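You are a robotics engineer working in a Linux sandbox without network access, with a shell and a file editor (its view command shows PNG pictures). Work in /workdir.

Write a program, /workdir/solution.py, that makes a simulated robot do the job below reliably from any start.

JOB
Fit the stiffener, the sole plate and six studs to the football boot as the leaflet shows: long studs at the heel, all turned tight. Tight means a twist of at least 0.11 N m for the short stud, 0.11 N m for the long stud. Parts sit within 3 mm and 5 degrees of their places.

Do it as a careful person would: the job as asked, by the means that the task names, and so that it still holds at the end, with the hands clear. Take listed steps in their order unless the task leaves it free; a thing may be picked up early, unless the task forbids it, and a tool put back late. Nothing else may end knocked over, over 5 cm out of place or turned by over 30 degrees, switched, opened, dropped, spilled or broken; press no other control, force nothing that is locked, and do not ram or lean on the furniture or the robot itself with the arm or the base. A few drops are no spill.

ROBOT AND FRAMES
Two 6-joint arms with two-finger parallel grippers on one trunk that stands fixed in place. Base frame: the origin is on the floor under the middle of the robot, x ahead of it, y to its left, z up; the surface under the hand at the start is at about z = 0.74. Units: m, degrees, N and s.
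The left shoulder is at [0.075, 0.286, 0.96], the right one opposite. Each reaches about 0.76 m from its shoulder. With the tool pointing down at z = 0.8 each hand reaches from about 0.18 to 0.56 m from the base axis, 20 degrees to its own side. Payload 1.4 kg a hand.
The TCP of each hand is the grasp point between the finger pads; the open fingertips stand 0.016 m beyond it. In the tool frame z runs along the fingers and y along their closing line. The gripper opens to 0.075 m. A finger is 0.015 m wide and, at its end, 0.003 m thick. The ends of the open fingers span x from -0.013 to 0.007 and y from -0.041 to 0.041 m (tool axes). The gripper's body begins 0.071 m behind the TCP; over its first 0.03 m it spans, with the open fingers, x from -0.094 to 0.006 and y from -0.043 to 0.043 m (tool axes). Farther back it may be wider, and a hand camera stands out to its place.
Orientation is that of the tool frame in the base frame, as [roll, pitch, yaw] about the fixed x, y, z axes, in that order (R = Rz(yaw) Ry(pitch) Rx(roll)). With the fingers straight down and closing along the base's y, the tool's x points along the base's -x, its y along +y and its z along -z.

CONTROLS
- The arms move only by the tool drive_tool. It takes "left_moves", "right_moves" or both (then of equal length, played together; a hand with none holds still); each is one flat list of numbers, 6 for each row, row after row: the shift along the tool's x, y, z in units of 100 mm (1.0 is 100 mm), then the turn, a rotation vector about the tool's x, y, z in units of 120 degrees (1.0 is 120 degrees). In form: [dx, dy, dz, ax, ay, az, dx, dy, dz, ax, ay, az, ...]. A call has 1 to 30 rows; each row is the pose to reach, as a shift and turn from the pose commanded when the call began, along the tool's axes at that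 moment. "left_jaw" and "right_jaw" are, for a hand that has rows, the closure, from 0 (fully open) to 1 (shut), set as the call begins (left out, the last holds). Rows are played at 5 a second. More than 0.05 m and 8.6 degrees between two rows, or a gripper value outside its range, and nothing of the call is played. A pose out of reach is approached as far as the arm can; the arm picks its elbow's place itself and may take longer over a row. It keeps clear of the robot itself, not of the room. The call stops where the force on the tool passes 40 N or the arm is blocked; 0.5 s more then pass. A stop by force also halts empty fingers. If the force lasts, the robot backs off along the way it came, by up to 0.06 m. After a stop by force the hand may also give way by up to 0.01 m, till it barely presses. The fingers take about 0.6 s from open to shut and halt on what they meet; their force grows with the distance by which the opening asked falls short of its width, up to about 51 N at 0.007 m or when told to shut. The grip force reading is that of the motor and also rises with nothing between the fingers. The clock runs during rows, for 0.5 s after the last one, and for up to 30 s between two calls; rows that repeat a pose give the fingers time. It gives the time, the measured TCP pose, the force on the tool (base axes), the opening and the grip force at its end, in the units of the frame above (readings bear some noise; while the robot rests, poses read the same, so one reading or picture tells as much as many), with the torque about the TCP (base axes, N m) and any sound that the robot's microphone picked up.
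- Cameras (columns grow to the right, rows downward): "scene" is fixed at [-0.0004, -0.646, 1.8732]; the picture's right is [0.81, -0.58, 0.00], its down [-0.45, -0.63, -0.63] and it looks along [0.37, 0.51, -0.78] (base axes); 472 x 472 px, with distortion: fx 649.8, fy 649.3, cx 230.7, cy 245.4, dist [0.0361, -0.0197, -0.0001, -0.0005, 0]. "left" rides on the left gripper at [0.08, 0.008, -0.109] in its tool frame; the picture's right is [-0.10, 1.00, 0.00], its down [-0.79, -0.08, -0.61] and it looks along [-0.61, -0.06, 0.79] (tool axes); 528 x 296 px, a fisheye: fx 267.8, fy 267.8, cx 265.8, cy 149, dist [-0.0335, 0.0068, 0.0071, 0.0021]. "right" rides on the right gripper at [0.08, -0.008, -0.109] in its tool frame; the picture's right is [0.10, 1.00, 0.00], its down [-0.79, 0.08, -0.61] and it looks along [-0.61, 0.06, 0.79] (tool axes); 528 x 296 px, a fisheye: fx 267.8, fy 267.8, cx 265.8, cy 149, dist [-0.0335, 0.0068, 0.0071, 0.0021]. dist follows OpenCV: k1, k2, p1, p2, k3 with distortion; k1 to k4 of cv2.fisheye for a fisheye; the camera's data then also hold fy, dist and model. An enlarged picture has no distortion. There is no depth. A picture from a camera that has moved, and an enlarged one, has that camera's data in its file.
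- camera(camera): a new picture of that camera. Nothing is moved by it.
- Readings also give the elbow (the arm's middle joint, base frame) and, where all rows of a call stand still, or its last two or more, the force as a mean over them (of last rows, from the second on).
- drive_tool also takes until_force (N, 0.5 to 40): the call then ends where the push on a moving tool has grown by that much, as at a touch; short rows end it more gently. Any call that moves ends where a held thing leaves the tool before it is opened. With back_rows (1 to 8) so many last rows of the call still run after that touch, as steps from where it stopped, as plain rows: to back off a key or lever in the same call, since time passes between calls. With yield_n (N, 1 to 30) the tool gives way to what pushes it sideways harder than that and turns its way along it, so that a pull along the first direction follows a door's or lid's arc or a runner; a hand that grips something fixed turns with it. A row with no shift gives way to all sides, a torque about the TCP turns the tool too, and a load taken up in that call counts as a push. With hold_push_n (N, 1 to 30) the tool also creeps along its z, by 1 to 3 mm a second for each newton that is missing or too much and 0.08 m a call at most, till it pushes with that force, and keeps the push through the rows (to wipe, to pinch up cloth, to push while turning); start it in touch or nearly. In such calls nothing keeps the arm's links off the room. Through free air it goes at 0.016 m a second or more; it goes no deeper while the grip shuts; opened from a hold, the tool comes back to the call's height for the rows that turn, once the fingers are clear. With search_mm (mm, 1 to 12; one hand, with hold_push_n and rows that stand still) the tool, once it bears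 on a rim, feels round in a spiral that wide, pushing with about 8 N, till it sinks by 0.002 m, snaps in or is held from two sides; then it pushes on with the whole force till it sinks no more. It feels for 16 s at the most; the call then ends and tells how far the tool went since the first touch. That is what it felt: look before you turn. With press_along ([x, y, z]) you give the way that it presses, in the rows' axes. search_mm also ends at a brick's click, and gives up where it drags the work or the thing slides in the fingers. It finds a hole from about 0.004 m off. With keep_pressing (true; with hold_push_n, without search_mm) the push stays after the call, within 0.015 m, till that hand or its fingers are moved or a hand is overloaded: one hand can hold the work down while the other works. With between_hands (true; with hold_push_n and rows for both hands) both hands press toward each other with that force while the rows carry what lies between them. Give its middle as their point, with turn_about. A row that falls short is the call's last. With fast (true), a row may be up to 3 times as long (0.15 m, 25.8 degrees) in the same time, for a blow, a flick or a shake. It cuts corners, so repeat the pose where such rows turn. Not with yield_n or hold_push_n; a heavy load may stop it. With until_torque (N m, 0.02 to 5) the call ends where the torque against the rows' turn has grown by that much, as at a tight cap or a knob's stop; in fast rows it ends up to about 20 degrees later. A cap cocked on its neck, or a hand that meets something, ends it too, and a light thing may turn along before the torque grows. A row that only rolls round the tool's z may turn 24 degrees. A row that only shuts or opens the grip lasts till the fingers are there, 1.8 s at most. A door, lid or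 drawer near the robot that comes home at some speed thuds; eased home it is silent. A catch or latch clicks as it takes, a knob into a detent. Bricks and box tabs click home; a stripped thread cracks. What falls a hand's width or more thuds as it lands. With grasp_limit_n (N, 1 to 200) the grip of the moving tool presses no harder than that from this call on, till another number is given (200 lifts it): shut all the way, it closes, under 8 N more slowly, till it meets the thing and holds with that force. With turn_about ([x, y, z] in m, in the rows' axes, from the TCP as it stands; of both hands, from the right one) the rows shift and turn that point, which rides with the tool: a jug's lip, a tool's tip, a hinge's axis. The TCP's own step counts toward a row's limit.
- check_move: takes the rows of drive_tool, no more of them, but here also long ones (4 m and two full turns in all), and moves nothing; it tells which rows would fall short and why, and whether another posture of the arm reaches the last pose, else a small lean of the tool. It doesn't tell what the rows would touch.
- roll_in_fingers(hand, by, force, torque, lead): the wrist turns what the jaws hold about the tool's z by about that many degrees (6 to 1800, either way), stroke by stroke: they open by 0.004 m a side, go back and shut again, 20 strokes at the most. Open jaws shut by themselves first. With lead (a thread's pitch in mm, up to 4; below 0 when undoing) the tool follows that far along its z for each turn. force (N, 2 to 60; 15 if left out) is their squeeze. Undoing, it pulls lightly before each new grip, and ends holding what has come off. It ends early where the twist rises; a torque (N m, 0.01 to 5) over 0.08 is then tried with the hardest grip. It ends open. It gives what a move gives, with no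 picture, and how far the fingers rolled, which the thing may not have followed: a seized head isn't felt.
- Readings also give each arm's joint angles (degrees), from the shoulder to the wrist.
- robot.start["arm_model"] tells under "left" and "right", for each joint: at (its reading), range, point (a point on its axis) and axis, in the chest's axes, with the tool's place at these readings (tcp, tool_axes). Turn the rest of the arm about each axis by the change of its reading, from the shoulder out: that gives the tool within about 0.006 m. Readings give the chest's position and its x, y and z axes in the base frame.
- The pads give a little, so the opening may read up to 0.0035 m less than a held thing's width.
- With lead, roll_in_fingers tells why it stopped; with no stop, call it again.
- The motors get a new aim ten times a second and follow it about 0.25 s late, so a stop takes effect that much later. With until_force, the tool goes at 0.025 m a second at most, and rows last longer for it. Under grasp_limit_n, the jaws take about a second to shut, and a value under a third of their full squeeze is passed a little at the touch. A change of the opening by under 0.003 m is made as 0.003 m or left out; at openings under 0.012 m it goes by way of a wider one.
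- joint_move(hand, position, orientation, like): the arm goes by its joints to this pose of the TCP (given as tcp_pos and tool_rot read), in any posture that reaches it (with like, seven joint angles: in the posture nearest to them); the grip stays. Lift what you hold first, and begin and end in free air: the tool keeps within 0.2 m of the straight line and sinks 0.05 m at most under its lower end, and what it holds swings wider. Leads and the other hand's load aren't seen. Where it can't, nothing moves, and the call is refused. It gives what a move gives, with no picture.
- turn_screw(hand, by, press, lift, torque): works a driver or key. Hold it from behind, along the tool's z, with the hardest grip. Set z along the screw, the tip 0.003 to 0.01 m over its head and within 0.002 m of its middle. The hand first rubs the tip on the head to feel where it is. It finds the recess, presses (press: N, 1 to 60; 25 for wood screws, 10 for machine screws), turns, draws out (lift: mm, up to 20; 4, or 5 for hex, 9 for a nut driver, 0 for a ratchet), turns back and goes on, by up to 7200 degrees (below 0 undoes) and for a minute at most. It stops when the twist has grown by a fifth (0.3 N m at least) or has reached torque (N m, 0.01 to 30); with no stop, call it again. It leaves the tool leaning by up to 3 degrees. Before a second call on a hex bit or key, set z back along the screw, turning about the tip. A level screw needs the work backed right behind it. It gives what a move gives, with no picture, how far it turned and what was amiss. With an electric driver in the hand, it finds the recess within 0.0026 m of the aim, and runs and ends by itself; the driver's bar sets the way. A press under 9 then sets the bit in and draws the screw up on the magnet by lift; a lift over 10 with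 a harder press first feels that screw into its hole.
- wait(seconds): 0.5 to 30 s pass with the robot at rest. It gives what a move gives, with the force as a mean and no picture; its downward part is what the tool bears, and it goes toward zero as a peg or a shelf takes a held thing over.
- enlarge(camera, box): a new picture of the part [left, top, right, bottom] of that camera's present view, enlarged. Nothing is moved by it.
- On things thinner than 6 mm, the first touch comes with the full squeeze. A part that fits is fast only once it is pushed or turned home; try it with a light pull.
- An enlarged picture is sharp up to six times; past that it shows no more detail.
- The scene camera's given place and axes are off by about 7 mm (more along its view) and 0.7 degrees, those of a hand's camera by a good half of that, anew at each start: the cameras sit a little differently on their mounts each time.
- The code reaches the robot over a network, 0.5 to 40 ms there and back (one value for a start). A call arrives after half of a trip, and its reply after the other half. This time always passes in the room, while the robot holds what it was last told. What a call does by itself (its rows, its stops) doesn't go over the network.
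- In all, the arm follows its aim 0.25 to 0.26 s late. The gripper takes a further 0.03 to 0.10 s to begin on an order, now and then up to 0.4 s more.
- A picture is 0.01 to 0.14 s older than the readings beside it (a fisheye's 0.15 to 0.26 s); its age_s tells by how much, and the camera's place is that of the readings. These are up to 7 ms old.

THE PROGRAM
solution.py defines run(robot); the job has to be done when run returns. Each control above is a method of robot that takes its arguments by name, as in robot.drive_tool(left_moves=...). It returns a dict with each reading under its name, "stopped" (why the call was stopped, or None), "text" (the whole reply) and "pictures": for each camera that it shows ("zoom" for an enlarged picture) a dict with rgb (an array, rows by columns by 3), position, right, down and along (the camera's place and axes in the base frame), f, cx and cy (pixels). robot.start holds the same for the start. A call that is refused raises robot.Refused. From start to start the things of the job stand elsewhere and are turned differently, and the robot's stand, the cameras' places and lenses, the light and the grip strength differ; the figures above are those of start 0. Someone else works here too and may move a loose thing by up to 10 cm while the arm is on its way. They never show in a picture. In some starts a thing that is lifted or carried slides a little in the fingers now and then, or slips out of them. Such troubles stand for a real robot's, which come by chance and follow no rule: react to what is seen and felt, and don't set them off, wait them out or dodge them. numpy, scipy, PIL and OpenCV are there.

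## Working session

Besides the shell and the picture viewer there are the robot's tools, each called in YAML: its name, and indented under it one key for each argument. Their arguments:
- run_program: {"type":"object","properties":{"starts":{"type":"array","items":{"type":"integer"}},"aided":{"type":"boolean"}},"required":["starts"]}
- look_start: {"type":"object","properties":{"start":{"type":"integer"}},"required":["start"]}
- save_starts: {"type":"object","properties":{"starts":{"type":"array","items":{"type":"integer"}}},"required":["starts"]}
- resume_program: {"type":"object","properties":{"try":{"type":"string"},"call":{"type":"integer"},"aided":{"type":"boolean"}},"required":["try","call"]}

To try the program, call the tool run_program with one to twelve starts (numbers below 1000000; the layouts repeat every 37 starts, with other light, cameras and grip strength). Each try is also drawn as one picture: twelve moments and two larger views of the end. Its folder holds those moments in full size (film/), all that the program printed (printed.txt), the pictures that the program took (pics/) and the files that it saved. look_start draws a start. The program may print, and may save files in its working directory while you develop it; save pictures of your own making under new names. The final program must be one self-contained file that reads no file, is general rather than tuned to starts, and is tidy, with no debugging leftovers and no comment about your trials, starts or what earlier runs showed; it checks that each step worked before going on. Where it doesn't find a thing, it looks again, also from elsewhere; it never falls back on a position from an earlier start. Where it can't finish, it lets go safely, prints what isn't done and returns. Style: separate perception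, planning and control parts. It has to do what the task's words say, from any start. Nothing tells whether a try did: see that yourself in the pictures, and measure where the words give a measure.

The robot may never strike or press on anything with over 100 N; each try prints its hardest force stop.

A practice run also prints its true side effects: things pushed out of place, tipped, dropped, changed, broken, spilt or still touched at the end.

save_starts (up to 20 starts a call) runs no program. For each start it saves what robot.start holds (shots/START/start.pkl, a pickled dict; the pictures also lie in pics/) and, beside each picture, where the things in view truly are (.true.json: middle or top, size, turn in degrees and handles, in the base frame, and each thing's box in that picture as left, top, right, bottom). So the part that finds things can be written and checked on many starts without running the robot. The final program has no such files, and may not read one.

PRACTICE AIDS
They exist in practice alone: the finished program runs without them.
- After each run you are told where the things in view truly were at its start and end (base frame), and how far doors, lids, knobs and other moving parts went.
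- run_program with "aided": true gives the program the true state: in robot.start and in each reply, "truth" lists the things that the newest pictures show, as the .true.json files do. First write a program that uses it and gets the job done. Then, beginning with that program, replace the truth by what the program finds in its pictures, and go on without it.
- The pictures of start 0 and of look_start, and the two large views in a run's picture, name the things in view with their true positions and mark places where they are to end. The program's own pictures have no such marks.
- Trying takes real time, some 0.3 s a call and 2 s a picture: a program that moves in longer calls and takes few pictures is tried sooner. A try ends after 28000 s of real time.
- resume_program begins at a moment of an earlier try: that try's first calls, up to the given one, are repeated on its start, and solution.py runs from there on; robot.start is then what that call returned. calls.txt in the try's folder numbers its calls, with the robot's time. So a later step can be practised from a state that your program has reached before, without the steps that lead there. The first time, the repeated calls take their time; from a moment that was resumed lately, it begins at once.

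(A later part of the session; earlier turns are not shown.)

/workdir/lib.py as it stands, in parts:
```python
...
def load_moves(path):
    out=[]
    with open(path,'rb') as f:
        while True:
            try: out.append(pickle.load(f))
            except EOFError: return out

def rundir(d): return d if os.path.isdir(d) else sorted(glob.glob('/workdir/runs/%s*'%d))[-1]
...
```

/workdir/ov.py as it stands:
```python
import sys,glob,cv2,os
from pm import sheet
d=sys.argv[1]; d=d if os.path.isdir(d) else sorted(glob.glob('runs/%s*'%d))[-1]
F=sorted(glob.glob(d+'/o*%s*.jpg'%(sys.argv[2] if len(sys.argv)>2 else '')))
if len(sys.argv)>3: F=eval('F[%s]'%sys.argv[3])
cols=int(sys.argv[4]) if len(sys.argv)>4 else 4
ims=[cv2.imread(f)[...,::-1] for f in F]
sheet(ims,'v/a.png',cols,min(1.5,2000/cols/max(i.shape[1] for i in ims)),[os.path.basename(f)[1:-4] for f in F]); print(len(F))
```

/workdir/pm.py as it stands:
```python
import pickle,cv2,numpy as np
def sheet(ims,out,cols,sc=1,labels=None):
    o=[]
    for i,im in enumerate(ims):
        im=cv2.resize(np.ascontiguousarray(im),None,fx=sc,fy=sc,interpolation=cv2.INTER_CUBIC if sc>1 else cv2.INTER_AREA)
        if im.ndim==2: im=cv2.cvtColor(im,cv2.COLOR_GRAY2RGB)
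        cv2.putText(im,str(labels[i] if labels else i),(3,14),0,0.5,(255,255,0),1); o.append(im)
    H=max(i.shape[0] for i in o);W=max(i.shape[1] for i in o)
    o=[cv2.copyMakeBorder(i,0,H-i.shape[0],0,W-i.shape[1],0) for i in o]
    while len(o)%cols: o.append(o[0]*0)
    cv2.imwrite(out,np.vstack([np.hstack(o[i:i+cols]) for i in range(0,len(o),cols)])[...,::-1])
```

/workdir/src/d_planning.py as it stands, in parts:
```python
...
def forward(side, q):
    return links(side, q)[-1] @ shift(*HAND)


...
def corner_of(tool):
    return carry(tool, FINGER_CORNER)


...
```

```bash
cd /workdir; cut -c1-260 runs/029_start1/printed.txt | head -150
```

```text
  237  233   o001 r spot stud block [ 543.03 -313.33  737.42] yaw 83.7 tilt 0.9 0.98 131
  237  234 stock {0: True, 1: False, 2: False, 3: True, 4: False, 5: False}
  246  238   o002 r stud block [ 543.72 -315.15  735.57] yaw 83.6 tilt 0.6 0.78 330
  246  239   o003 r hex [ 512.88 -362.01  753.9 ] yaw 113.6 tilt 0.6 0.00 0
  246  239 transfer 1 40 -6.3721 38
  248  241   o004 r stud block [ 543.74 -314.8   734.91] yaw 83.7 tilt 0.5 0.87 331
  248  241 approach (-0.1 1.3 5.7 | 0.0 0.0 0.2) 40.316
  258  247   o005 r stud block [ 544.15 -314.88  734.73] yaw 83.7 tilt 0.5 0.88 321
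  258  247 approach (-0.7 0.7 -0.1 | 0.0 0.0 0.1) 40.0943
  260  249   o006 r stud block [ 544.05 -314.98  734.65] yaw 83.7 tilt 0.5 0.88 323
  260  249 approach (0.3 0.7 0.5 | 0.0 0.0 0.1) 40.304
  262  250 gap 0.0132
CHECKPOINT held0 251
  271  254   o007 r stud [570.52 -81.14 877.01] yaw 36.4 tilt 0.8 0.89 39
  271  254       plate 0.91 181 (0.3 0.4 -0.5 | -0.4 -0.1 0.0) (1.0 0.0 11.4 | -0.4 -1.0 126.0)
  271  255   o008 l stud [556.68 -88.48 878.88] yaw 38.1 tilt 1.0 1.00 34
  271  255       plate 0.93 125 (0.3 0.5 -0.6 | -0.5 -0.3 -0.2) (2.0 -0.7 11.7 | -0.1 -1.3 127.7)
  271  255 hover miss [-1.73  0.74 -7.47] (1.7 -0.8 11.8 | -0.2 -1.2 126.9) model (1.4 0.0 11.2 | 0.3 -0.6 127.4)
  280  261   o009 r stud [571.22 -79.46 871.94] yaw 36.3 tilt 1.2 0.84 38
  280  261       plate 0.87 166 (0.5 0.4 -0.3 | -0.4 -0.1 -0.0) (-0.9 0.8 6.2 | -0.6 -1.5 125.9)
  280  262   o010 l stud [557.47 -86.75 873.57] yaw 36.9 tilt 1.4 1.00 34
  280  262       plate 0.93 121 (0.2 0.5 -0.5 | -0.5 -0.3 -0.2) (0.3 0.2 6.3 | -0.2 -1.9 126.5)
  280  262 hover miss [ 0.21 -0.05 -2.28] (-0.3 -0.1 6.6 | -0.3 -1.7 126.3) model (-0.3 0.7 6.1 | 0.3 -0.5 127.6)
  284  265   o011 r stud [570.86 -79.35 868.46] yaw 38.5 tilt 1.1 0.72 36
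  284  265       plate 0.85 156 (0.1 0.1 -0.4 | -0.4 -0.1 0.1) (-0.6 0.7 2.8 | 1.4 -1.2 128.1)
  284  266   o012 l stud [557.19 -86.68 870.37] yaw 37.0 tilt 0.9 1.00 34
  284  266       plate 0.92 115 (0.2 0.5 -0.5 | -0.4 -0.3 -0.2) (0.3 -0.1 3.1 | -0.2 -1.0 126.7)
  284  266 pressed (0.2 -0.2 3.1 | 0.5 -0.8 127.5) model (-0.3 0.5 2.9 | 0.2 0.0 127.2)
  289  269 pulled 0.3217
CHECKPOINT started0 272
  294  274   o013 r stud [570.36 -79.7  868.62] yaw 8.0 tilt 0.5 0.61 40
  294  274       plate 1.00 120 (-0.3 0.3 -0.4 | -0.5 -0.1 0.0) (0.1 0.0 3.0 | 0.0 -0.0 97.6)
  294  274 standing (0.1 0.0 3.0 | 0.0 -0.0 97.6) 3.0
  302  277     turned c [ 0.03 -0.11 -0.49] hd -11.9 lag [ 0.3   1.29 -1.02  1.11 -1.1   0.64] gap 0.0137 8.0 M [0.03, 0.01, 0.06] F [-6.7, -5.3, -0.2] []
  306  278     back c [-0.14  2.27  1.91] hd 48.3 lag [-0.42  1.53 -1.1   1.37  0.89 -0.63] gap 0.0296 0.1 M [0.01, -0.11, -0.11] F [-8.2, -2.1, -0.8] []
  306  279   o014 r stud [570.14 -79.78 868.36] yaw -12.4 tilt 0.3 0.72 46
  306  279       plate 0.90 171 (-0.0 -0.2 -0.5 | -0.3 -0.1 0.2) (0.0 0.0 2.8 | 0.1 0.1 77.0)
  306  279 standing (0.0 0.0 2.8 | 0.1 0.1 77.0) 2.9479
  312  280     turned c [ 1.78 -0.45  1.84] hd -11.9 lag [ 0.3   1.45 -1.02  1.44 -0.8   0.84] gap 0.0137 9.9 M [-0.01, -0.01, 0.08] F [-5.5, -5.1, -0.6] []
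  315  281     back c [ 0.22 -0.15  1.29] hd 48.1 lag [-0.31  1.48 -0.81  1.02  0.8  -0.69] gap 0.0296 0.1 M [0.01, -0.05, -0.1] F [-7.4, -1.8, 0.1] []
  322  282     turned c [ 0.61 -0.2   0.97] hd -11.7 lag [ 0.31  1.38 -0.91  1.1  -1.09  0.84] gap 0.0137 10.0 M [0.01, -0.01, 0.12] F [-6.6, -5.4, -1.8] []
  326  283     back c [-2.   -0.08 -0.42] hd 48.4 lag [-0.34  1.74 -1.38  1.17  0.68 -0.71] gap 0.0296 0.1 M [0.02, -0.07, -0.08] F [-8.3, -1.3, -0.9] []
  332  284     turned c [-1.04  0.21 -0.63] hd -11.4 lag [ 0.22  1.38 -1.17  1.1  -1.19  1.05] gap 0.0134 13.6 M [0.02, 0.02, 0.06] F [-7.2, -6.2, -0.7] []
  336  285     back c [ 1.54  0.13 -0.24] hd 48.6 lag [-0.26  1.32 -0.73  1.02  0.62 -0.77] gap 0.0304 0.0 M [0.03, -0.08, -0.07] F [-8.9, -1.4, -0.9] []
  342  286     turned c [ 1.73 -0.7   0.49] hd -11.8 lag [ 0.36  1.23 -0.83  1.27 -0.97  0.95] gap 0.0134 11.6 M [0.01, 0.0, 0.08] F [-5.9, -5.2, -2.6] []
  346  287     back c [ 0.08 -0.97 -0.06] hd 48.2 lag [-0.21  1.33 -0.65  0.72  0.68 -0.7 ] gap 0.0294 0.0 M [0.0, -0.06, -0.07] F [-8.4, -2.0, -1.2] []
  352  288     turned c [-0.03 -0.14 -0.23] hd -11.8 lag [ 0.32  1.38 -1.12  1.17 -1.19  0.64] gap 0.0134 10.9 M [0.01, -0.01, 0.1] F [-6.4, -4.6, -1.5] []
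  356  289     back c [-0.84 -0.53 -0.81] hd 48.0 lag [-0.3   1.45 -0.97  0.85  0.97 -0.74] gap 0.0294 0.0 M [0.01, -0.07, -0.07] F [-8.4, -2.3, -0.2] []
  362  290     turned c [-0.04 -0.16 -0.82] hd -11.6 lag [ 0.34  1.35 -1.18  1.28 -1.29  0.84] gap 0.0134 11.4 M [-0.06, 0.0, 0.1] F [-6.8, -5.5, -2.2] []
  365  291     back c [0.1  0.12 0.1 ] hd 48.1 lag [-0.32  1.69 -1.47  1.49  1.   -0.82] gap 0.0294 0.1 M [-0.01, -0.07, -0.06] F [-8.6, -2.5, -0.5] []
  372  292     turned c [ 1.79 -0.55  1.14] hd -11.7 lag [ 0.38  1.46 -1.17  1.61 -1.06  0.95] gap 0.0134 12.6 M [-0.02, -0.03, 0.09] F [-7.5, -5.5, -1.9] []
  376  293     back c [0.37 0.55 1.12] hd 48.2 lag [-0.31  1.52 -0.89  0.97  0.85 -0.76] gap 0.0304 0.0 M [-0.02, -0.08, -0.12] F [-4.6, -1.8, 0.3] []
  376  294   o015 r stud [569.81 -80.77 867.66] yaw -11.5 tilt 0.2 0.70 42
  376  294       plate 0.89 169 (0.6 -0.6 -0.6 | -0.3 -0.1 -0.1) (0.2 0.6 2.1 | 0.1 0.1 78.2)
  376  294 standing (0.2 0.6 2.1 | 0.1 0.1 78.2) 1.9677
  383  295     turned c [2.5  0.38 0.66] hd -11.5 lag [ 0.42  1.22 -0.8   1.51 -1.37  1.02] gap 0.0134 14.8 M [-0.01, 0.01, 0.06] F [-3.7, -3.9, -0.6] []
  387  296     back c [-0.79  0.14 -0.52] hd 48.3 lag [-0.34  1.47 -0.89  0.79  0.92 -0.9 ] gap 0.0304 0.1 M [-0.04, -0.06, -0.05] F [-8.4, -2.0, -1.3] []
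  393  297     turned c [ 0.14  0.58 -0.31] hd -11.6 lag [ 0.28  1.13 -0.64  0.83 -1.27  0.82] gap 0.0134 14.5 M [0.0, 0.03, 0.08] F [-6.2, -4.7, -1.6] []
  396  298     back c [ 2.02 -0.05  1.43] hd 48.3 lag [-0.25  1.46 -0.73  1.07  0.79 -0.66] gap 0.0304 0.1 M [0.0, -0.04, -0.08] F [-4.9, -0.5, 0.2] []
  402  299     turned c [0.76 0.83 0.23] hd -11.7 lag [ 0.23  1.35 -1.1   1.46 -1.07  0.82] gap 0.0137 7.6 M [0.02, 0.01, 0.09] F [-5.9, -4.8, -1.9] []
  406  300     back c [-1.2   0.63 -1.22] hd 48.3 lag [-0.42  1.6  -1.24  1.32  1.01 -0.76] gap 0.0296 0.1 M [0.02, -0.08, -0.08] F [-8.4, -2.4, -0.7] []
  412  301     turned c [-0.04  0.96 -0.71] hd -11.5 lag [ 0.27  1.32 -1.14  1.35 -1.38  0.91] gap 0.0134 13.1 M [-0.04, 0.02, 0.11] F [-7.0, -5.2, -1.2] []
  416  302     back c [-0.23 -0.76 -0.43] hd 48.5 lag [-0.21  1.42 -0.89  0.91  0.6  -0.73] gap 0.0304 0.1 M [0.01, -0.05, -0.09] F [-8.4, -2.5, -2.0] []
  422  303     turned c [-0.26  1.2  -0.5 ] hd -11.4 lag [ 0.21  1.34 -1.13  1.32 -1.27  0.92] gap 0.0134 14.7 M [-0.06, 0.08, 0.12] F [-6.9, -4.5, -1.1] []
  426  304     back c [0.04 0.2  0.2 ] hd 48.5 lag [-0.26  1.42 -0.85  0.91  0.68 -0.79] gap 0.0304 0.0 M [0.01, -0.03, -0.07] F [-8.6, -1.6, -1.8] []
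  432  305     turned c [0.67 0.89 0.03] hd -11.4 lag [ 0.3   1.17 -0.7   1.04 -1.38  1.01] gap 0.0134 14.2 M [-0.01, 0.07, 0.07] F [-6.9, -4.7, -0.5] []
  436  306     back c [ 0.44  0.57 -0.14] hd 48.4 lag [-0.39  1.32 -0.69  0.89  1.01 -0.84] gap 0.0304 0.1 M [0.02, -0.07, -0.1] F [-8.1, -2.6, -1.6] []
  442  307     turned c [ 0.96  0.92 -0.33] hd -11.5 lag [ 0.29  1.26 -1.02  1.45 -1.27  0.92] gap 0.0134 11.0 M [-0.04, -0.02, 0.09] F [-6.5, -5.7, -0.9] []
  445  308     back c [-0.65  0.91  0.45] hd 48.5 lag [-0.5   1.62 -1.16  1.25  1.05 -0.75] gap 0.0304 0.0 M [0.03, -0.06, -0.14] F [-7.1, -1.6, -0.5] []
  445  309   o016 r stud [569.28 -80.65 866.64] yaw -12.0 tilt 0.3 0.70 45
  445  309       plate 0.89 166 (0.6 -1.2 -0.7 | -0.3 -0.1 0.1) (0.2 0.4 1.2 | 0.1 -0.0 77.5)
  445  309 standing (0.2 0.4 1.2 | 0.1 -0.0 77.5) 1.2393
  452  310     turned c [1.51 0.57 0.23] hd -11.9 lag [ 0.24  1.28 -1.03  1.53 -0.89  0.64] gap 0.0134 11.2 M [-0.02, 0.01, 0.11] F [-6.5, -6.4, -0.3] []
  456  311     back c [ 0.68 -1.18 -0.66] hd 48.1 lag [-0.31  1.12 -0.3   0.42  0.92 -0.62] gap 0.0294 0.0 M [0.03, -0.08, -0.08] F [-8.5, -1.9, -1.4] []
  463  312     turned c [ 0.13  0.91 -0.65] hd -11.2 lag [ 0.3   1.21 -0.88  1.14 -1.49  1.14] gap 0.0134 14.6 M [-0.04, 0.03, 0.11] F [-5.6, -4.6, -1.3] []
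  466  313     back c [0.04 0.26 1.07] hd 48.7 lag [-0.37  1.4  -0.62  0.73  0.93 -0.7 ] gap 0.0304 0.2 M [-0.03, -0.07, -0.09] F [-6.4, -1.8, -0.6] []
  473  314     turned c [0.78 0.66 0.9 ] hd -11.5 lag [ 0.24  1.18 -0.58  0.92 -1.09  1.04] gap 0.0134 11.4 M [-0.01, -0.01, 0.1] F [-2.7, -2.7, -1.3] []
  477  315     back c [ 0.28  0.91 -0.74] hd 48.5 lag [-0.35  1.11 -0.35  0.68  0.69 -0.88] gap 0.0294 0.0 M [0.01, -0.08, -0.1] F [-8.5, -2.3, -1.8] []
  482  316     turned c [ 1.32  0.46 -0.72] hd -11.6 lag [ 0.34  1.34 -1.31  1.81 -1.28  0.94] gap 0.0134 10.6 M [0.0, 0.0, 0.09] F [-6.7, -5.5, -2.1] []
  486  317     back c [ 0.59 -0.8   1.6 ] hd 48.4 lag [-0.31  1.51 -0.75  1.01  0.86 -0.66] gap 0.0294 0.1 M [-0.03, -0.06, -0.13] F [-8.8, -2.5, -1.1] []
  492  318     turned c [0.54 0.62 0.43] hd -11.6 lag [ 0.3   1.49 -1.27  1.54 -1.27  0.84] gap 0.0134 13.0 M [-0.02, 0.01, 0.07] F [-7.1, -6.0, -0.9] []
  495  319     back c [-0.67 -0.72 -0.25] hd 48.3 lag [-0.31  1.55 -0.9   0.94  0.95 -0.75] gap 0.0304 0.1 M [-0.01, -0.07, -0.06] F [-7.8, -2.1, -0.8] []
  503  320     turned c [-0.42  0.83 -1.57] hd -11.5 lag [ 0.21  1.16 -0.99  1.15 -1.19  0.94] gap 0.0134 14.0 M [-0.02, 0.01, 0.13] F [-6.7, -4.1, -1.3] []
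  506  321     back c [-1.25  0.16 -0.97] hd 48.6 lag [-0.35  1.61 -1.17  1.06  0.84 -0.65] gap 0.0304 0.1 M [0.02, -0.1, -0.09] F [-9.3, -2.3, -0.2] []
  513  322     turned c [ 0.01  0.82 -0.72] hd -11.7 lag [ 0.21  1.12 -0.76  0.96 -1.09  0.74] gap 0.0134 10.8 M [-0.03, 0.06, 0.09] F [-7.9, -5.2, -0.4] []
  517  323     back c [ 0.56  0.59 -0.9 ] hd 48.1 lag [-0.41  1.41 -0.99  1.18  1.03 -0.86] gap 0.0294 0.0 M [0.03, -0.07, -0.07] F [-7.9, -1.8, -0.7] []
  517  324   o017 r stud [569.12 -80.9  865.78] yaw -11.7 tilt 0.4 0.75 47
  517  324       plate 0.89 165 (1.3 -1.3 -0.8 | -0.4 -0.2 0.1) (-0.2 0.2 0.4 | 0.0 -0.0 77.8)
  517  324 standing (-0.2 0.2 0.4 | 0.0 -0.0 77.8) 0.3793
  522  325     turned c [1.96 1.22 0.22] hd -11.8 lag [ 0.19  0.93 -0.37  1.05 -0.85  0.78] gap 0.0134 10.9 M [-0.02, 0.0, 0.12] F [-7.1, -4.4, -1.3] []
  526  326     back c [-0.13 -0.58  0.28] hd 48.3 lag [-0.28  1.66 -1.38  1.42  0.71 -0.58] gap 0.0294 0.1 M [0.0, -0.07, -0.09] F [-8.4, -2.5, -0.6] []
  534  327     turned c [0.14 1.5  0.42] hd -11.7 lag [ 0.13  1.47 -1.3   1.57 -0.96  0.68] gap 0.0137 9.6 M [-0.04, 0.01, 0.12] F [-7.6, -4.9, -1.3] []
  537  328     back c [ 0.49  0.85 -0.42] hd 48.2 lag [-0.43  1.33 -0.83  1.09  1.03 -0.8 ] gap 0.0296 0.0 M [0.04, -0.08, -0.06] F [-7.4, -1.3, -0.5] []
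  544  329     turned c [ 1.18  0.94 -0.47] hd -11.3 lag [ 0.34  1.26 -1.06  1.57 -1.46  1.08] gap 0.0134 13.1 M [0.0, -0.02, 0.11] F [-5.1, -4.7, -1.3] []
  548  330     back c [-0.66 -0.54  0.14] hd 48.5 lag [-0.29  1.44 -0.94  0.94  0.73 -0.9 ] gap 0.0304 0.1 M [0.03, -0.04, -0.06] F [-8.7, -1.8, 0.0] []
  554  331     turned c [-0.65  1.75  0.03] hd -11.3 lag [ 0.17  1.52 -1.37  1.5  -1.34  0.99] gap 0.0134 10.2 M [0.04, -0.05, 0.13] F [-7.6, -4.6, -1.1] []
  557  332     back c [1.41 0.03 0.54] hd 48.6 lag [-0.33  1.23 -0.49  0.82  0.93 -0.74] gap 0.0294 0.0 M [-0.04, -0.04, -0.05] F [-6.8, -1.3, -0.6] []
  564  333     turned c [1.3  1.18 0.43] hd -11.7 lag [ 0.25  1.25 -0.89  1.39 -1.15  0.79] gap 0.0134 13.4 M [-0.04, 0.04, 0.11] F [-8.0, -5.3, -1.2] []
  568  334     back c [-1.05 -0.8  -0.95] hd 48.2 lag [-0.25  1.55 -1.31  1.33  0.75 -0.75] gap 0.0304 0.0 M [0.0, -0.09, -0.09] F [-7.8, -1.7, -2.1] []
  573  335 the right arm was stopped (stopped in row 16 (right hand): the torque grew by the amount asked; the commanded pose is now the measured one) t: 573.4
left_tcp_pos: [0.4994, 0.05, 0.9719]
left_tool_rot: [-178.7, 48.4, 113.3]
left_force: [-0.3, 0.3, -0.6]
left_moment: [0.01, 0.0, 0.02]
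left_finger_gap: 0.075
left_grip_force: 0.1
left_joint angles: [21.7, 27.0, 0.0, 81.7, 33.7, 57.0, -34.1]
left_elbow: [0.1899, 0.248, 1.1949]
right_tcp_pos:
  573  335     turned c [-0.12 -0.67 -0.81] hd -2.4 lag [ 0.03  0.15  0.23 -0.02  0.02  0.  ] gap 0.0139 10.9 M [-0.03, 0.04, -0.1] F [5.6, 4.1, 2.4] []
  576  337     step 0.25 c [-0.3  -0.43 -0.71] hd -2.1 lag [ 0.36  1.46 -1.43  1.84 -2.31  4.84] gap 0.0134 55.8 M [-0.12, -0.07, 0.35] F [-1.4, -0.3, 2.1] []
  577  338     step 0.33 c [-0.82  1.2  -0.71] hd -5.3 lag [ 0.41  1.96 -2.39  2.91 -3.06  5.29] gap 0.0134 56.4 M [-0.23, 0.21, 0.43] F [-4.3, -5.1, -0.7] []
  581  342   o018 r stud [569.67 -81.24 865.7 ] yaw -5.0 tilt 0.7 0.80 52
  581  342       plate 0.98 106 (2.1 -0.3 -0.5 | -0.6 -0.2 -0.2) (-0.8 0.1 0.2 | -0.1 0.0 84.7)
  581  342 tight (-0.8 0.1 0.2 | -0.1 0.0 84.7)
CHECKPOINT done0 342
  589  346   o019 r stud block [ 543.95 -312.43  735.38] yaw 84.1 tilt 0.6 0.81 307
  589  347   o020 r hex [ 518.76 -309.79  753.43] yaw 111.6 tilt 0.6 0.00 0
  589  347 transfer 3 50 -8.4056 54
  592  349   o021 r stud block [ 543.83 -314.24  734.91] yaw 83.9 tilt 0.6 0.96 280
  592  349 approach (11.1 3.1 5.4 | 0.0 0.0 2.3) 50.5598
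  601  356   o022 r stud block [ 544.19 -314.53  734.98] yaw 83.9 tilt 0.6 0.96 283
  601  356 approach (10.1 -0.2 4.9 | 0.0 0.0 1.6) 50.7621
  610  363   o023 r stud block [ 543.77 -314.42  734.83] yaw 83.9 tilt 0.7 0.95 281
  610  363 approach (9.8 -0.6 4.8 | 0.0 0.0 1.7) 50.8937
  620  370   o024 r stud block [ 543.65 -314.6   734.75] yaw 83.9 tilt 0.7 0.95 284
  620  370 approach (8.7 -1.7 4.7 | 0.0 0.0 1.4) 50.8971
  632  377 gap 0.0134
CHECKPOINT held5 378
  642  381   o025 r stud [555.19 107.03 882.5 ] yaw 54.1 tilt 1.3 0.83 50
  642  381       plate 1.00 74 (0.8 -1.1 -0.3 | -0.3 0.2 0.0) (0.1 -4.4 16.3 | 1.0 0.9 143.6)
  642  382   o026 l stud [545.31 102.09 883.44] yaw 53.9 tilt 0.1 0.77 30
  642  382       plate 0.97 146 (-0.1 1.1 0.3 | -0.3 -0.2 -0.2) (-0.2 -3.3 16.1 | 0.3 -0.3 143.5)
  642  382 hover miss [  0.89   3.79 -11.91] (-0.8 -3.8 16.2 | 0.7 0.8 143.6) model (0.3 -4.8 15.3 | 1.3 -0.8 144.5)
  653  388   o027 r stud [555.19 103.56 870.34] yaw 54.0 tilt 1.3 0.82 49
  653  388       plate 0.96 52 (0.4 -1.6 -0.2 | -0.2 0.3 0.0) (4.0 -3.8 4.1 | 1.3 0.1 143.6)
  653  389   o028 l stud [545.79  98.28 870.84] yaw 54.3 tilt 0.8 0.76 32
  653  389       plate 0.98 102 (0.1 1.1 0.1 | -0.4 -0.2 -0.2) (3.3 -2.9 3.7 | 1.4 -0.5 143.9)
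  653  389 hover miss [-2.79  3.09  0.44] (2.9 -3.1 3.9 | 1.5 -0.2 143.7) model (3.6 -4.9 3.1 | 2.4 -1.4 145.1)
  662  395   o029 r stud [554.76 103.4  870.29] yaw 53.8 tilt 2.2 0.75 45
  662  395       plate 0.91 48 (0.2 -1.9 -0.1 | -0.2 0.2 0.0) (4.4 -4.0 4.0 | 2.7 -0.8 143.4)
  662  396   o030 l stud [545.59  98.4  870.84] yaw 54.9 tilt 1.9 0.76 32
  662  396       plate 0.97 98 (0.1 1.1 0.0 | -0.4 -0.2 -0.2) (3.2 -3.1 3.7 | 2.8 -1.3 144.4)
  662  396 hover miss [-2.85  3.1   0.5 ] (3.0 -3.2 3.8 | 2.8 -1.0 143.7) model (3.7 -5.4 3.0 | 3.7 -1.8 145.5)
  672  402   o031 r stud [555.85 105.   870.51] yaw 54.8 tilt 2.9 0.75 45
  672  402       plate 0.79 44 (-0.2 -1.3 0.1 | -0.2 0.2 0.0) (3.2 -3.5 4.1 | 3.3 -2.1 144.3)
  672  403   o032 l stud [546.1   99.83 870.89] yaw 56.2 tilt 3.0 0.77 34
  672  403       plate 0.96 97 (0.1 1.1 0.1 | -0.4 -0.2 -0.2) (1.9 -2.5 3.7 | 3.8 -2.6 145.7)
  672  403 hover miss [-1.38  2.44  0.4 ] (1.6 -2.7 3.9 | 3.6 -2.4 144.9) model (2.3 -4.5 3.3 | 5.0 -2.8 146.0)
  682  409   o033 r stud [555.64 108.29 870.53] yaw 54.8 tilt 4.9 0.72 42
```

```bash
cd /workdir && cat > an17.py <<'EOF'
from lib import *
import sys
M=load_moves(rundir(sys.argv[1])+'/moves.pkl')
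t0,t1=float(sys.argv[2]),float(sys.argv[3])
prev={}
for m in M:
    c=corner_of(forward(m['side'],m['joints']))*1e3
    if t0<=m['t']<=t1:
        d=m['aims']-m['q0']; k=np.abs(d).argmax(0); peak=d[k,np.arange(6)]
        print('%5.0f %s n%2d'%(m['t'],m['side'][0],len(m['aims'])),'peak',peak,'dq',m['q']-m['q0'],'lag',m['aims'][-1]-m['q'],'dc',c-prev.get(m['side'],c),'q',m['q'].round(0))
    prev[m['side']]=c
EOF
python an17.py 029 585 675 | cut -c1-250; python ov.py 029 block "-6:" 3
```

```text
  589 r n18 peak [-29.73 -24.91  43.28 -39.74  19.67 -25.4 ] dq [-29.91  -8.25  40.29 -37.8   20.8  -26.  ] lag [ 0.26 -1.08  2.99 -1.94 -1.44  0.93] dc [ -23.08 -238.36  -94.9 ] q [ -2.  30. 115.  -7.  -1.  -3.]
  592 r n10 peak [  3.2   -3.96  15.38 -24.99  -9.87   8.05] dq [  2.21   3.66  12.81 -23.1   -6.5    5.9 ] lag [ 0.92 -0.27  2.08 -1.89 -3.06  1.82] dc [-16.51   1.69 -37.61] q [  1.  34. 128. -30.  -7.   3.]
  593 r n 5 peak [-0.66 -2.02  0.9   4.99 -1.62  1.  ] dq [-0.81  0.01 -1.72  4.99  1.79 -0.7 ] lag [ 0.16 -2.03  1.43 -0.   -1.98  0.87] dc [-5.37  0.15 -5.45] q [ -0.  34. 126. -25.  -5.   3.]
  595 r n 5 peak [ 1.53 -1.79  4.4  -7.14 -4.95  2.67] dq [ 0.38 -0.05  1.94 -5.53 -1.4   0.6 ] lag [ 1.14 -1.5   2.46 -1.61 -3.55  2.07] dc [ 5.78 -2.69  5.9 ] q [  0.  34. 128. -31.  -7.   3.]
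  596 r n 5 peak [ 0.58 -1.98  1.11  5.01 -1.91  1.11] dq [-0.29  0.07 -1.57  4.71  1.7  -0.8 ] lag [ 0.31 -2.05  1.34  0.3  -1.96  0.95] dc [-5.43  4.01 -5.64] q [ -0.  34. 127. -26.  -5.   2.]
  598 r n 5 peak [ 1.44 -1.81  4.16 -6.44 -5.37  2.87] dq [ 0.39 -0.1   1.57 -4.37 -2.21  1.1 ] lag [ 1.05 -1.47  2.59 -2.08 -3.17  1.77] dc [ 4.32 -4.51  4.99] q [  0.  34. 128. -30.  -7.   3.]
  599 r n 5 peak [ 0.58 -1.91  1.21  4.51 -1.77  0.97] dq [-0.28  0.07 -1.49  4.41  1.41 -0.4 ] lag [ 0.39 -1.98  1.32  0.11 -1.78  0.57] dc [-4.98  3.41 -5.18] q [ -0.  34. 127. -26.  -6.   3.]
  601 r n 5 peak [ 1.32 -1.75  4.2  -6.61 -4.7   2.17] dq [ 0.27 -0.02  1.72 -4.83 -1.5   0.4 ] lag [ 1.05 -1.52  2.48 -1.77 -3.2   1.77] dc [ 4.63 -3.75  4.9 ] q [  0.  34. 129. -31.  -7.   3.]
  603 r n 5 peak [ 0.59 -1.88  1.19  4.15 -1.83  0.97] dq [-0.27  0.08 -1.31  3.59  1.51 -0.5 ] lag [ 0.39 -1.96  1.21  0.56 -1.98  0.67] dc [-3.3   3.75 -4.04] q [  0.  34. 127. -27.  -6.   3.]
  604 r n 5 peak [ 1.27 -1.76  3.83 -5.43 -4.8   2.24] dq [ 0.28 -0.12  1.11 -3.29 -1.31  0.3 ] lag [ 0.99 -1.44  2.72 -2.13 -3.49  1.94] dc [ 3.85 -3.13  4.48] q [  0.  34. 128. -31.  -7.   3.]
  606 r n 5 peak [ 0.51 -1.87  1.33  4.32 -2.02  1.05] dq [-0.27  0.1  -1.12  3.79  1.41 -1.  ] lag [ 0.31 -1.97  1.07  0.53 -1.97  1.16] dc [-5.57  2.94 -5.65] q [  0.  34. 127. -27.  -6.   2.]
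  607 r n 5 peak [ 1.27 -1.75  3.97 -6.05 -5.02  2.94] dq [ 0.29 -0.09  1.25 -3.97 -1.61  0.9 ] lag [ 0.98 -1.45  2.71 -2.07 -3.42  2.04] dc [ 5.2  -3.51  5.44] q [  0.  34. 129. -31.  -7.   3.]
  609 r n 5 peak [ 0.55 -1.86  1.36  4.21 -2.04  1.1 ] dq [-0.3   0.08 -1.07  3.67  1.1  -0.6 ] lag [ 0.42 -1.94  1.09  0.55 -1.76  0.75] dc [-5.44  1.96 -5.43] q [ -0.  34. 127. -27.  -6.   3.]
  610 r n 5 peak [ 1.27 -1.74  3.91 -5.86 -4.65  2.64] dq [ 0.29 -0.1   1.46 -4.17 -1.21  0.7 ] lag [ 0.99 -1.43  2.45 -1.69 -3.44  1.94] dc [ 4.46 -2.28  5.06] q [  0.  34. 129. -31.  -8.   3.]
  612 r n 5 peak [ 0.59 -1.83  1.27  4.02 -2.09  1.05] dq [-0.27  0.08 -0.92  3.49  0.91 -0.6 ] lag [ 0.47 -1.91  1.01  0.53 -1.66  0.76] dc [-5.93  1.55 -5.76] q [  0.  34. 128. -28.  -7.   3.]
  613 r n 4 peak [ 0.47 -3.73  0.15  2.96  0.11 -0.33] dq [ 0.   -0.11 -1.1   1.5   2.   -1.3 ] lag [ 0.47 -0.83  1.24 -1.08 -1.89  0.97] dc [2.98 5.22 2.16] q [  0.  34. 127. -26.  -5.   1.]
  615 r n 6 peak [ 1.27 -1.18  4.69 -6.76 -6.49  3.85] dq [ 0.28 -0.04  2.28 -5.21 -3.4   2.  ] lag [ 0.99 -1.15  2.42 -1.55 -3.09  1.85] dc [ 2.01 -8.14  3.54] q [  0.  34. 129. -31.  -8.   3.]
  617 r n 5 peak [ 0.7  -1.7   1.29  3.63 -1.98  1.06] dq [-0.16  0.06 -0.97  3.01  0.92 -0.5 ] lag [ 0.57 -1.76  1.13  0.62 -1.78  0.76] dc [-3.66  1.9  -4.01] q [  0.  34. 128. -28.  -7.   3.]
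  618 r n 4 peak [ 0.33 -1.81  0.17  2.53  0.14 -0.36] dq [-0.15  0.01 -1.07  2.31  2.27 -1.41] lag [ 0.48 -1.83  1.24  0.22 -2.13  1.05] dc [-0.47  5.42 -1.24] q [ -0.  34. 127. -26.  -5.   1.]
  620 r n 6 peak [ 1.3  -1.67  4.59 -6.85 -6.4   3.87] dq [ 0.29 -0.11  2.11 -5.3  -3.01  1.8 ] lag [ 1.02 -1.26  2.48 -1.55 -3.39  2.08] dc [ 3.72 -7.09  5.11] q [  0.  34. 129. -31.  -8.   3.]
  621 r n 5 peak [ 0.68 -1.66  1.35  3.52 -2.17  1.21] dq [-0.17  0.08 -1.    3.    1.01 -0.5 ] lag [ 0.53 -1.73  1.22  0.52 -1.96  0.84] dc [-3.46  2.28 -3.97] q [  0.  34. 128. -28.  -7.   3.]
  623 r n 4 peak [ 0.53 -3.81  0.27  2.68  0.05 -0.27] dq [-0.09 -0.06 -1.11  1.4   2.2  -1.3 ] lag [ 0.61 -0.75  1.38 -0.94 -2.15  1.03] dc [3.29 5.51 2.07] q [  0.  34. 127. -27.  -5.   2.]
  624 r n 6 peak [ 1.25 -0.88  4.75 -5.95 -6.72  3.98] dq [ 0.29 -0.16  2.18 -4.21 -3.51  2.1 ] lag [ 0.96 -0.72  2.56 -1.74 -3.21  1.88] dc [-0.48 -8.19  2.26] q [  0.  34. 129. -31.  -8.   4.]
  626 r n 5 peak [ 0.69 -1.43  1.42  3.15 -2.13  1.17] dq [-0.23  0.11 -1.01  3.    1.   -0.5 ] lag [ 0.64 -1.53  1.29  0.15 -2.05  0.97] dc [-3.62  2.06 -4.26] q [  0.  34. 128. -28.  -7.   3.]
  628 r n10 peak [ 0.76 -3.85  0.33  2.46  0.02 -0.24] dq [-0.01 -0.15 -1.06  1.42  1.99 -1.2 ] lag [ 0.62 -0.52  1.4  -1.02 -1.97  0.96] dc [3.24 5.23 2.5 ] q [  0.  33. 127. -27.  -5.   2.]
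  630 r n 6 peak [ 1.2  -0.4   4.76 -6.19 -6.32  3.71] dq [ 0.26  0.35  2.4  -4.84 -3.17  1.71] lag [ 0.93 -0.51  2.35 -1.35 -3.15  2.  ] dc [-1.6  -7.6  -0.94] q [  0.  34. 130. -32.  -8.   4.]
  632 r n 6 peak [ 0.93 -0.51  2.35 -1.35 -3.15  2.  ] dq [-0.01 -0.05  0.05 -0.28  0.19  0.2 ] lag [ 0.95 -0.46  2.31 -1.07 -3.34  1.8 ] dc [0.78 0.19 0.82] q [  0.  34. 130. -32.  -8.   4.]
  634 r n 8 peak [ 0.43 -9.02 -1.77  9.06 -1.86  1.19] dq [-0.48 -6.25 -3.03  8.79  1.8  -0.3 ] lag [ 0.4  -2.77  1.26  0.27 -2.18  0.87] dc [10.52  3.35 39.35] q [ -0.  28. 127. -23.  -6.   4.]
  641 r n29 peak [ 37.04  25.79 -78.21  51.25  18.82 -16.57] dq [ 37.03  21.76 -67.47  43.21  18.38 -16.81] lag [ 0.01  2.81 -2.06 -0.02 -2.82  0.24] dc [ 25.63 425.75 120.44] q [ 37.  49.  59.  20.  12. -13.]
  642 r n 5 peak [ 0.01  6.35 -5.54  2.99 -2.82  2.14] dq [ 0.04  3.45 -1.32  0.96 -0.29  0.6 ] lag [-0.03  2.89 -4.22  2.03 -2.53  1.54] dc [ -1.9   -0.37 -31.3 ] q [ 37.  53.  58.  21.  12. -13.]
  645 r n11 peak [-0.93  3.2   0.27 -3.33 -1.21  0.7 ] dq [-0.47 -0.3   2.64 -1.92  0.42 -0.09] lag [-0.28  1.14 -2.37  0.41 -1.62  0.8 ] dc [ -1.83  -3.9  -10.76] q [ 36.  52.  61.  19.  12. -13.]
  647 r n 5 peak [-0.22  1.1  -1.   -3.5  -0.8   0.27] dq [ 0.01 -0.17  2.11 -3.9   1.3  -0.6 ] lag [-0.17  1.24 -1.75  0.4  -1.27  0.34] dc [ 1.49  5.27 -1.45] q [ 36.  52.  63.  15.  14. -13.]
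  649 r n10 peak [-0.85 -3.68  0.27 -2.02 -0.01 -0.21] dq [-0.34 -1.56  1.64 -1.18  1.49 -0.8 ] lag [-0.32  1.1  -1.36  0.3  -1.5   0.59] dc [-1.13 -0.3   9.34] q [ 36.  51.  64.  14.  15. -14.]
  651 r n 5 peak [ 0.58  3.92 -7.05  5.91 -4.79  2.34] dq [ 0.31  1.12 -3.43  3.77 -2.3   0.8 ] lag [ 0.27  2.8  -3.63  2.14 -2.49  1.54] dc [ 4.02 -3.82  1.1 ] q [ 36.  52.  61.  18.  13. -13.]
  653 r n 7 peak [ 0.56  3.62  0.21 -2.73 -1.36  0.7 ] dq [ 0.1   0.06  1.96 -1.72  0.2  -0.  ] lag [ 0.26  0.67 -1.75  0.27 -1.56  0.7 ] dc [ -2.75  -0.66 -10.32] q [ 37.  52.  63.  16.  13. -13.]
  655 r n 7 peak [ 0.51 -0.1   0.21 -2.38 -0.51  0.7 ] dq [ 0.01 -0.51  1.34 -1.45  0.1  -0.  ] lag [ 0.31  0.41 -1.14  0.05 -0.61  0.7 ] dc [ 0.04 -0.09 -0.09] q [ 37.  51.  64.  15.  13. -13.]
  657 r n 7 peak [ 0.57 -0.1   0.21 -2.17 -0.09  0.67] dq [ 0.03 -0.3   1.36 -2.25  0.89 -0.  ] lag [ 0.34  0.2  -1.15  0.84 -0.97  0.67] dc [-0.4   3.45  0.41] q [ 37.  51.  66.  12.  14. -13.]
  659 r n10 peak [-0.95 -3.27  0.21 -1.21 -0.04  0.65] dq [-0.54 -1.43  1.79 -1.    1.72  0.  ] lag [-0.21  1.1  -1.58 -0.01 -1.76  0.65] dc [-4.31  0.21  6.43] q [ 36.  50.  67.  11.  16. -13.]
  661 r n 5 peak [ 0.63  4.19 -7.95  6.47 -4.92  0.67] dq [ 0.34  1.06 -3.79  3.89 -2.22 -0.01] lag [ 0.29  3.13 -4.16  2.58 -2.7   0.67] dc [ 5.44 -2.5   4.19] q [ 36.  51.  64.  15.  13. -13.]
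  662 r n 4 peak [ 0.29  4.1   0.15 -1.81 -1.46  0.64] dq [ 0.    0.37  1.48 -1.5   0.2  -0.1 ] lag [ 0.28  0.53 -1.34  0.12 -1.66  0.74] dc [ -1.37  -1.2  -10.86] q [ 36.  51.  65.  14.  14. -14.]
  664 r n 7 peak [ 0.58 -0.03  0.15 -1.77 -0.56 -0.21] dq [ 0.01 -0.58  1.61 -1.8   0.2  -0.4 ] lag [ 0.36  0.54 -1.46  0.46 -0.76  0.19] dc [ 0.07 -0.1  -0.17] q [ 36.  51.  67.  12.  14. -14.]
  666 r n 7 peak [ 0.65 -0.03  0.15 -1.77 -0.07 -0.21] dq [ 0.   -0.63  1.71 -1.88  0.3  -0.8 ] lag [ 0.41  0.59 -1.57  0.54 -0.38  0.59] dc [-0.27 -0.03  0.14] q [ 36.  50.  68.  10.  14. -15.]
  668 r n 7 peak [ 0.72 -0.03  0.15 -1.77 -0.07 -0.21] dq [ 0.01 -0.34  1.29 -1.89  0.71 -0.8 ] lag [ 0.45  0.31 -1.15  0.56 -0.78  0.59] dc [-0.27  1.85  0.42] q [ 36.  50.  70.   8.  15. -15.]
  670 r n 6 peak [ 0.31  3.59 -8.15  7.46 -3.56  3.23] dq [-0.03  0.8  -4.68  5.39 -0.99  1.7 ] lag [ 0.07  2.78 -3.47  2.07 -2.57  1.52] dc [1.03 0.69 9.38] q [ 36.  50.  65.  14.  14. -14.]
  672 r n 9 peak [-0.78  4.07  0.08 -1.81 -1.46  0.7 ] dq [-0.32  0.3   1.58 -1.99  0.2  -0.1 ] lag [-0.26  0.43 -1.5   0.67 -1.66  0.8 ] dc [ 0.09 -1.1  -9.34] q [ 36.  51.  67.  12.  14. -14.]
  674 r n 4 peak [-0.26 -2.9   0.08 -1.57 -0.56 -0.21] dq [ 0.01 -1.28  1.83 -1.36  0.89 -0.2 ] lag [-0.27  1.04 -1.75  0.21 -1.45 -0.  ] dc [-3.08  0.63  4.94] q [ 36.  49.  68.  10.  15. -14.]
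6
```

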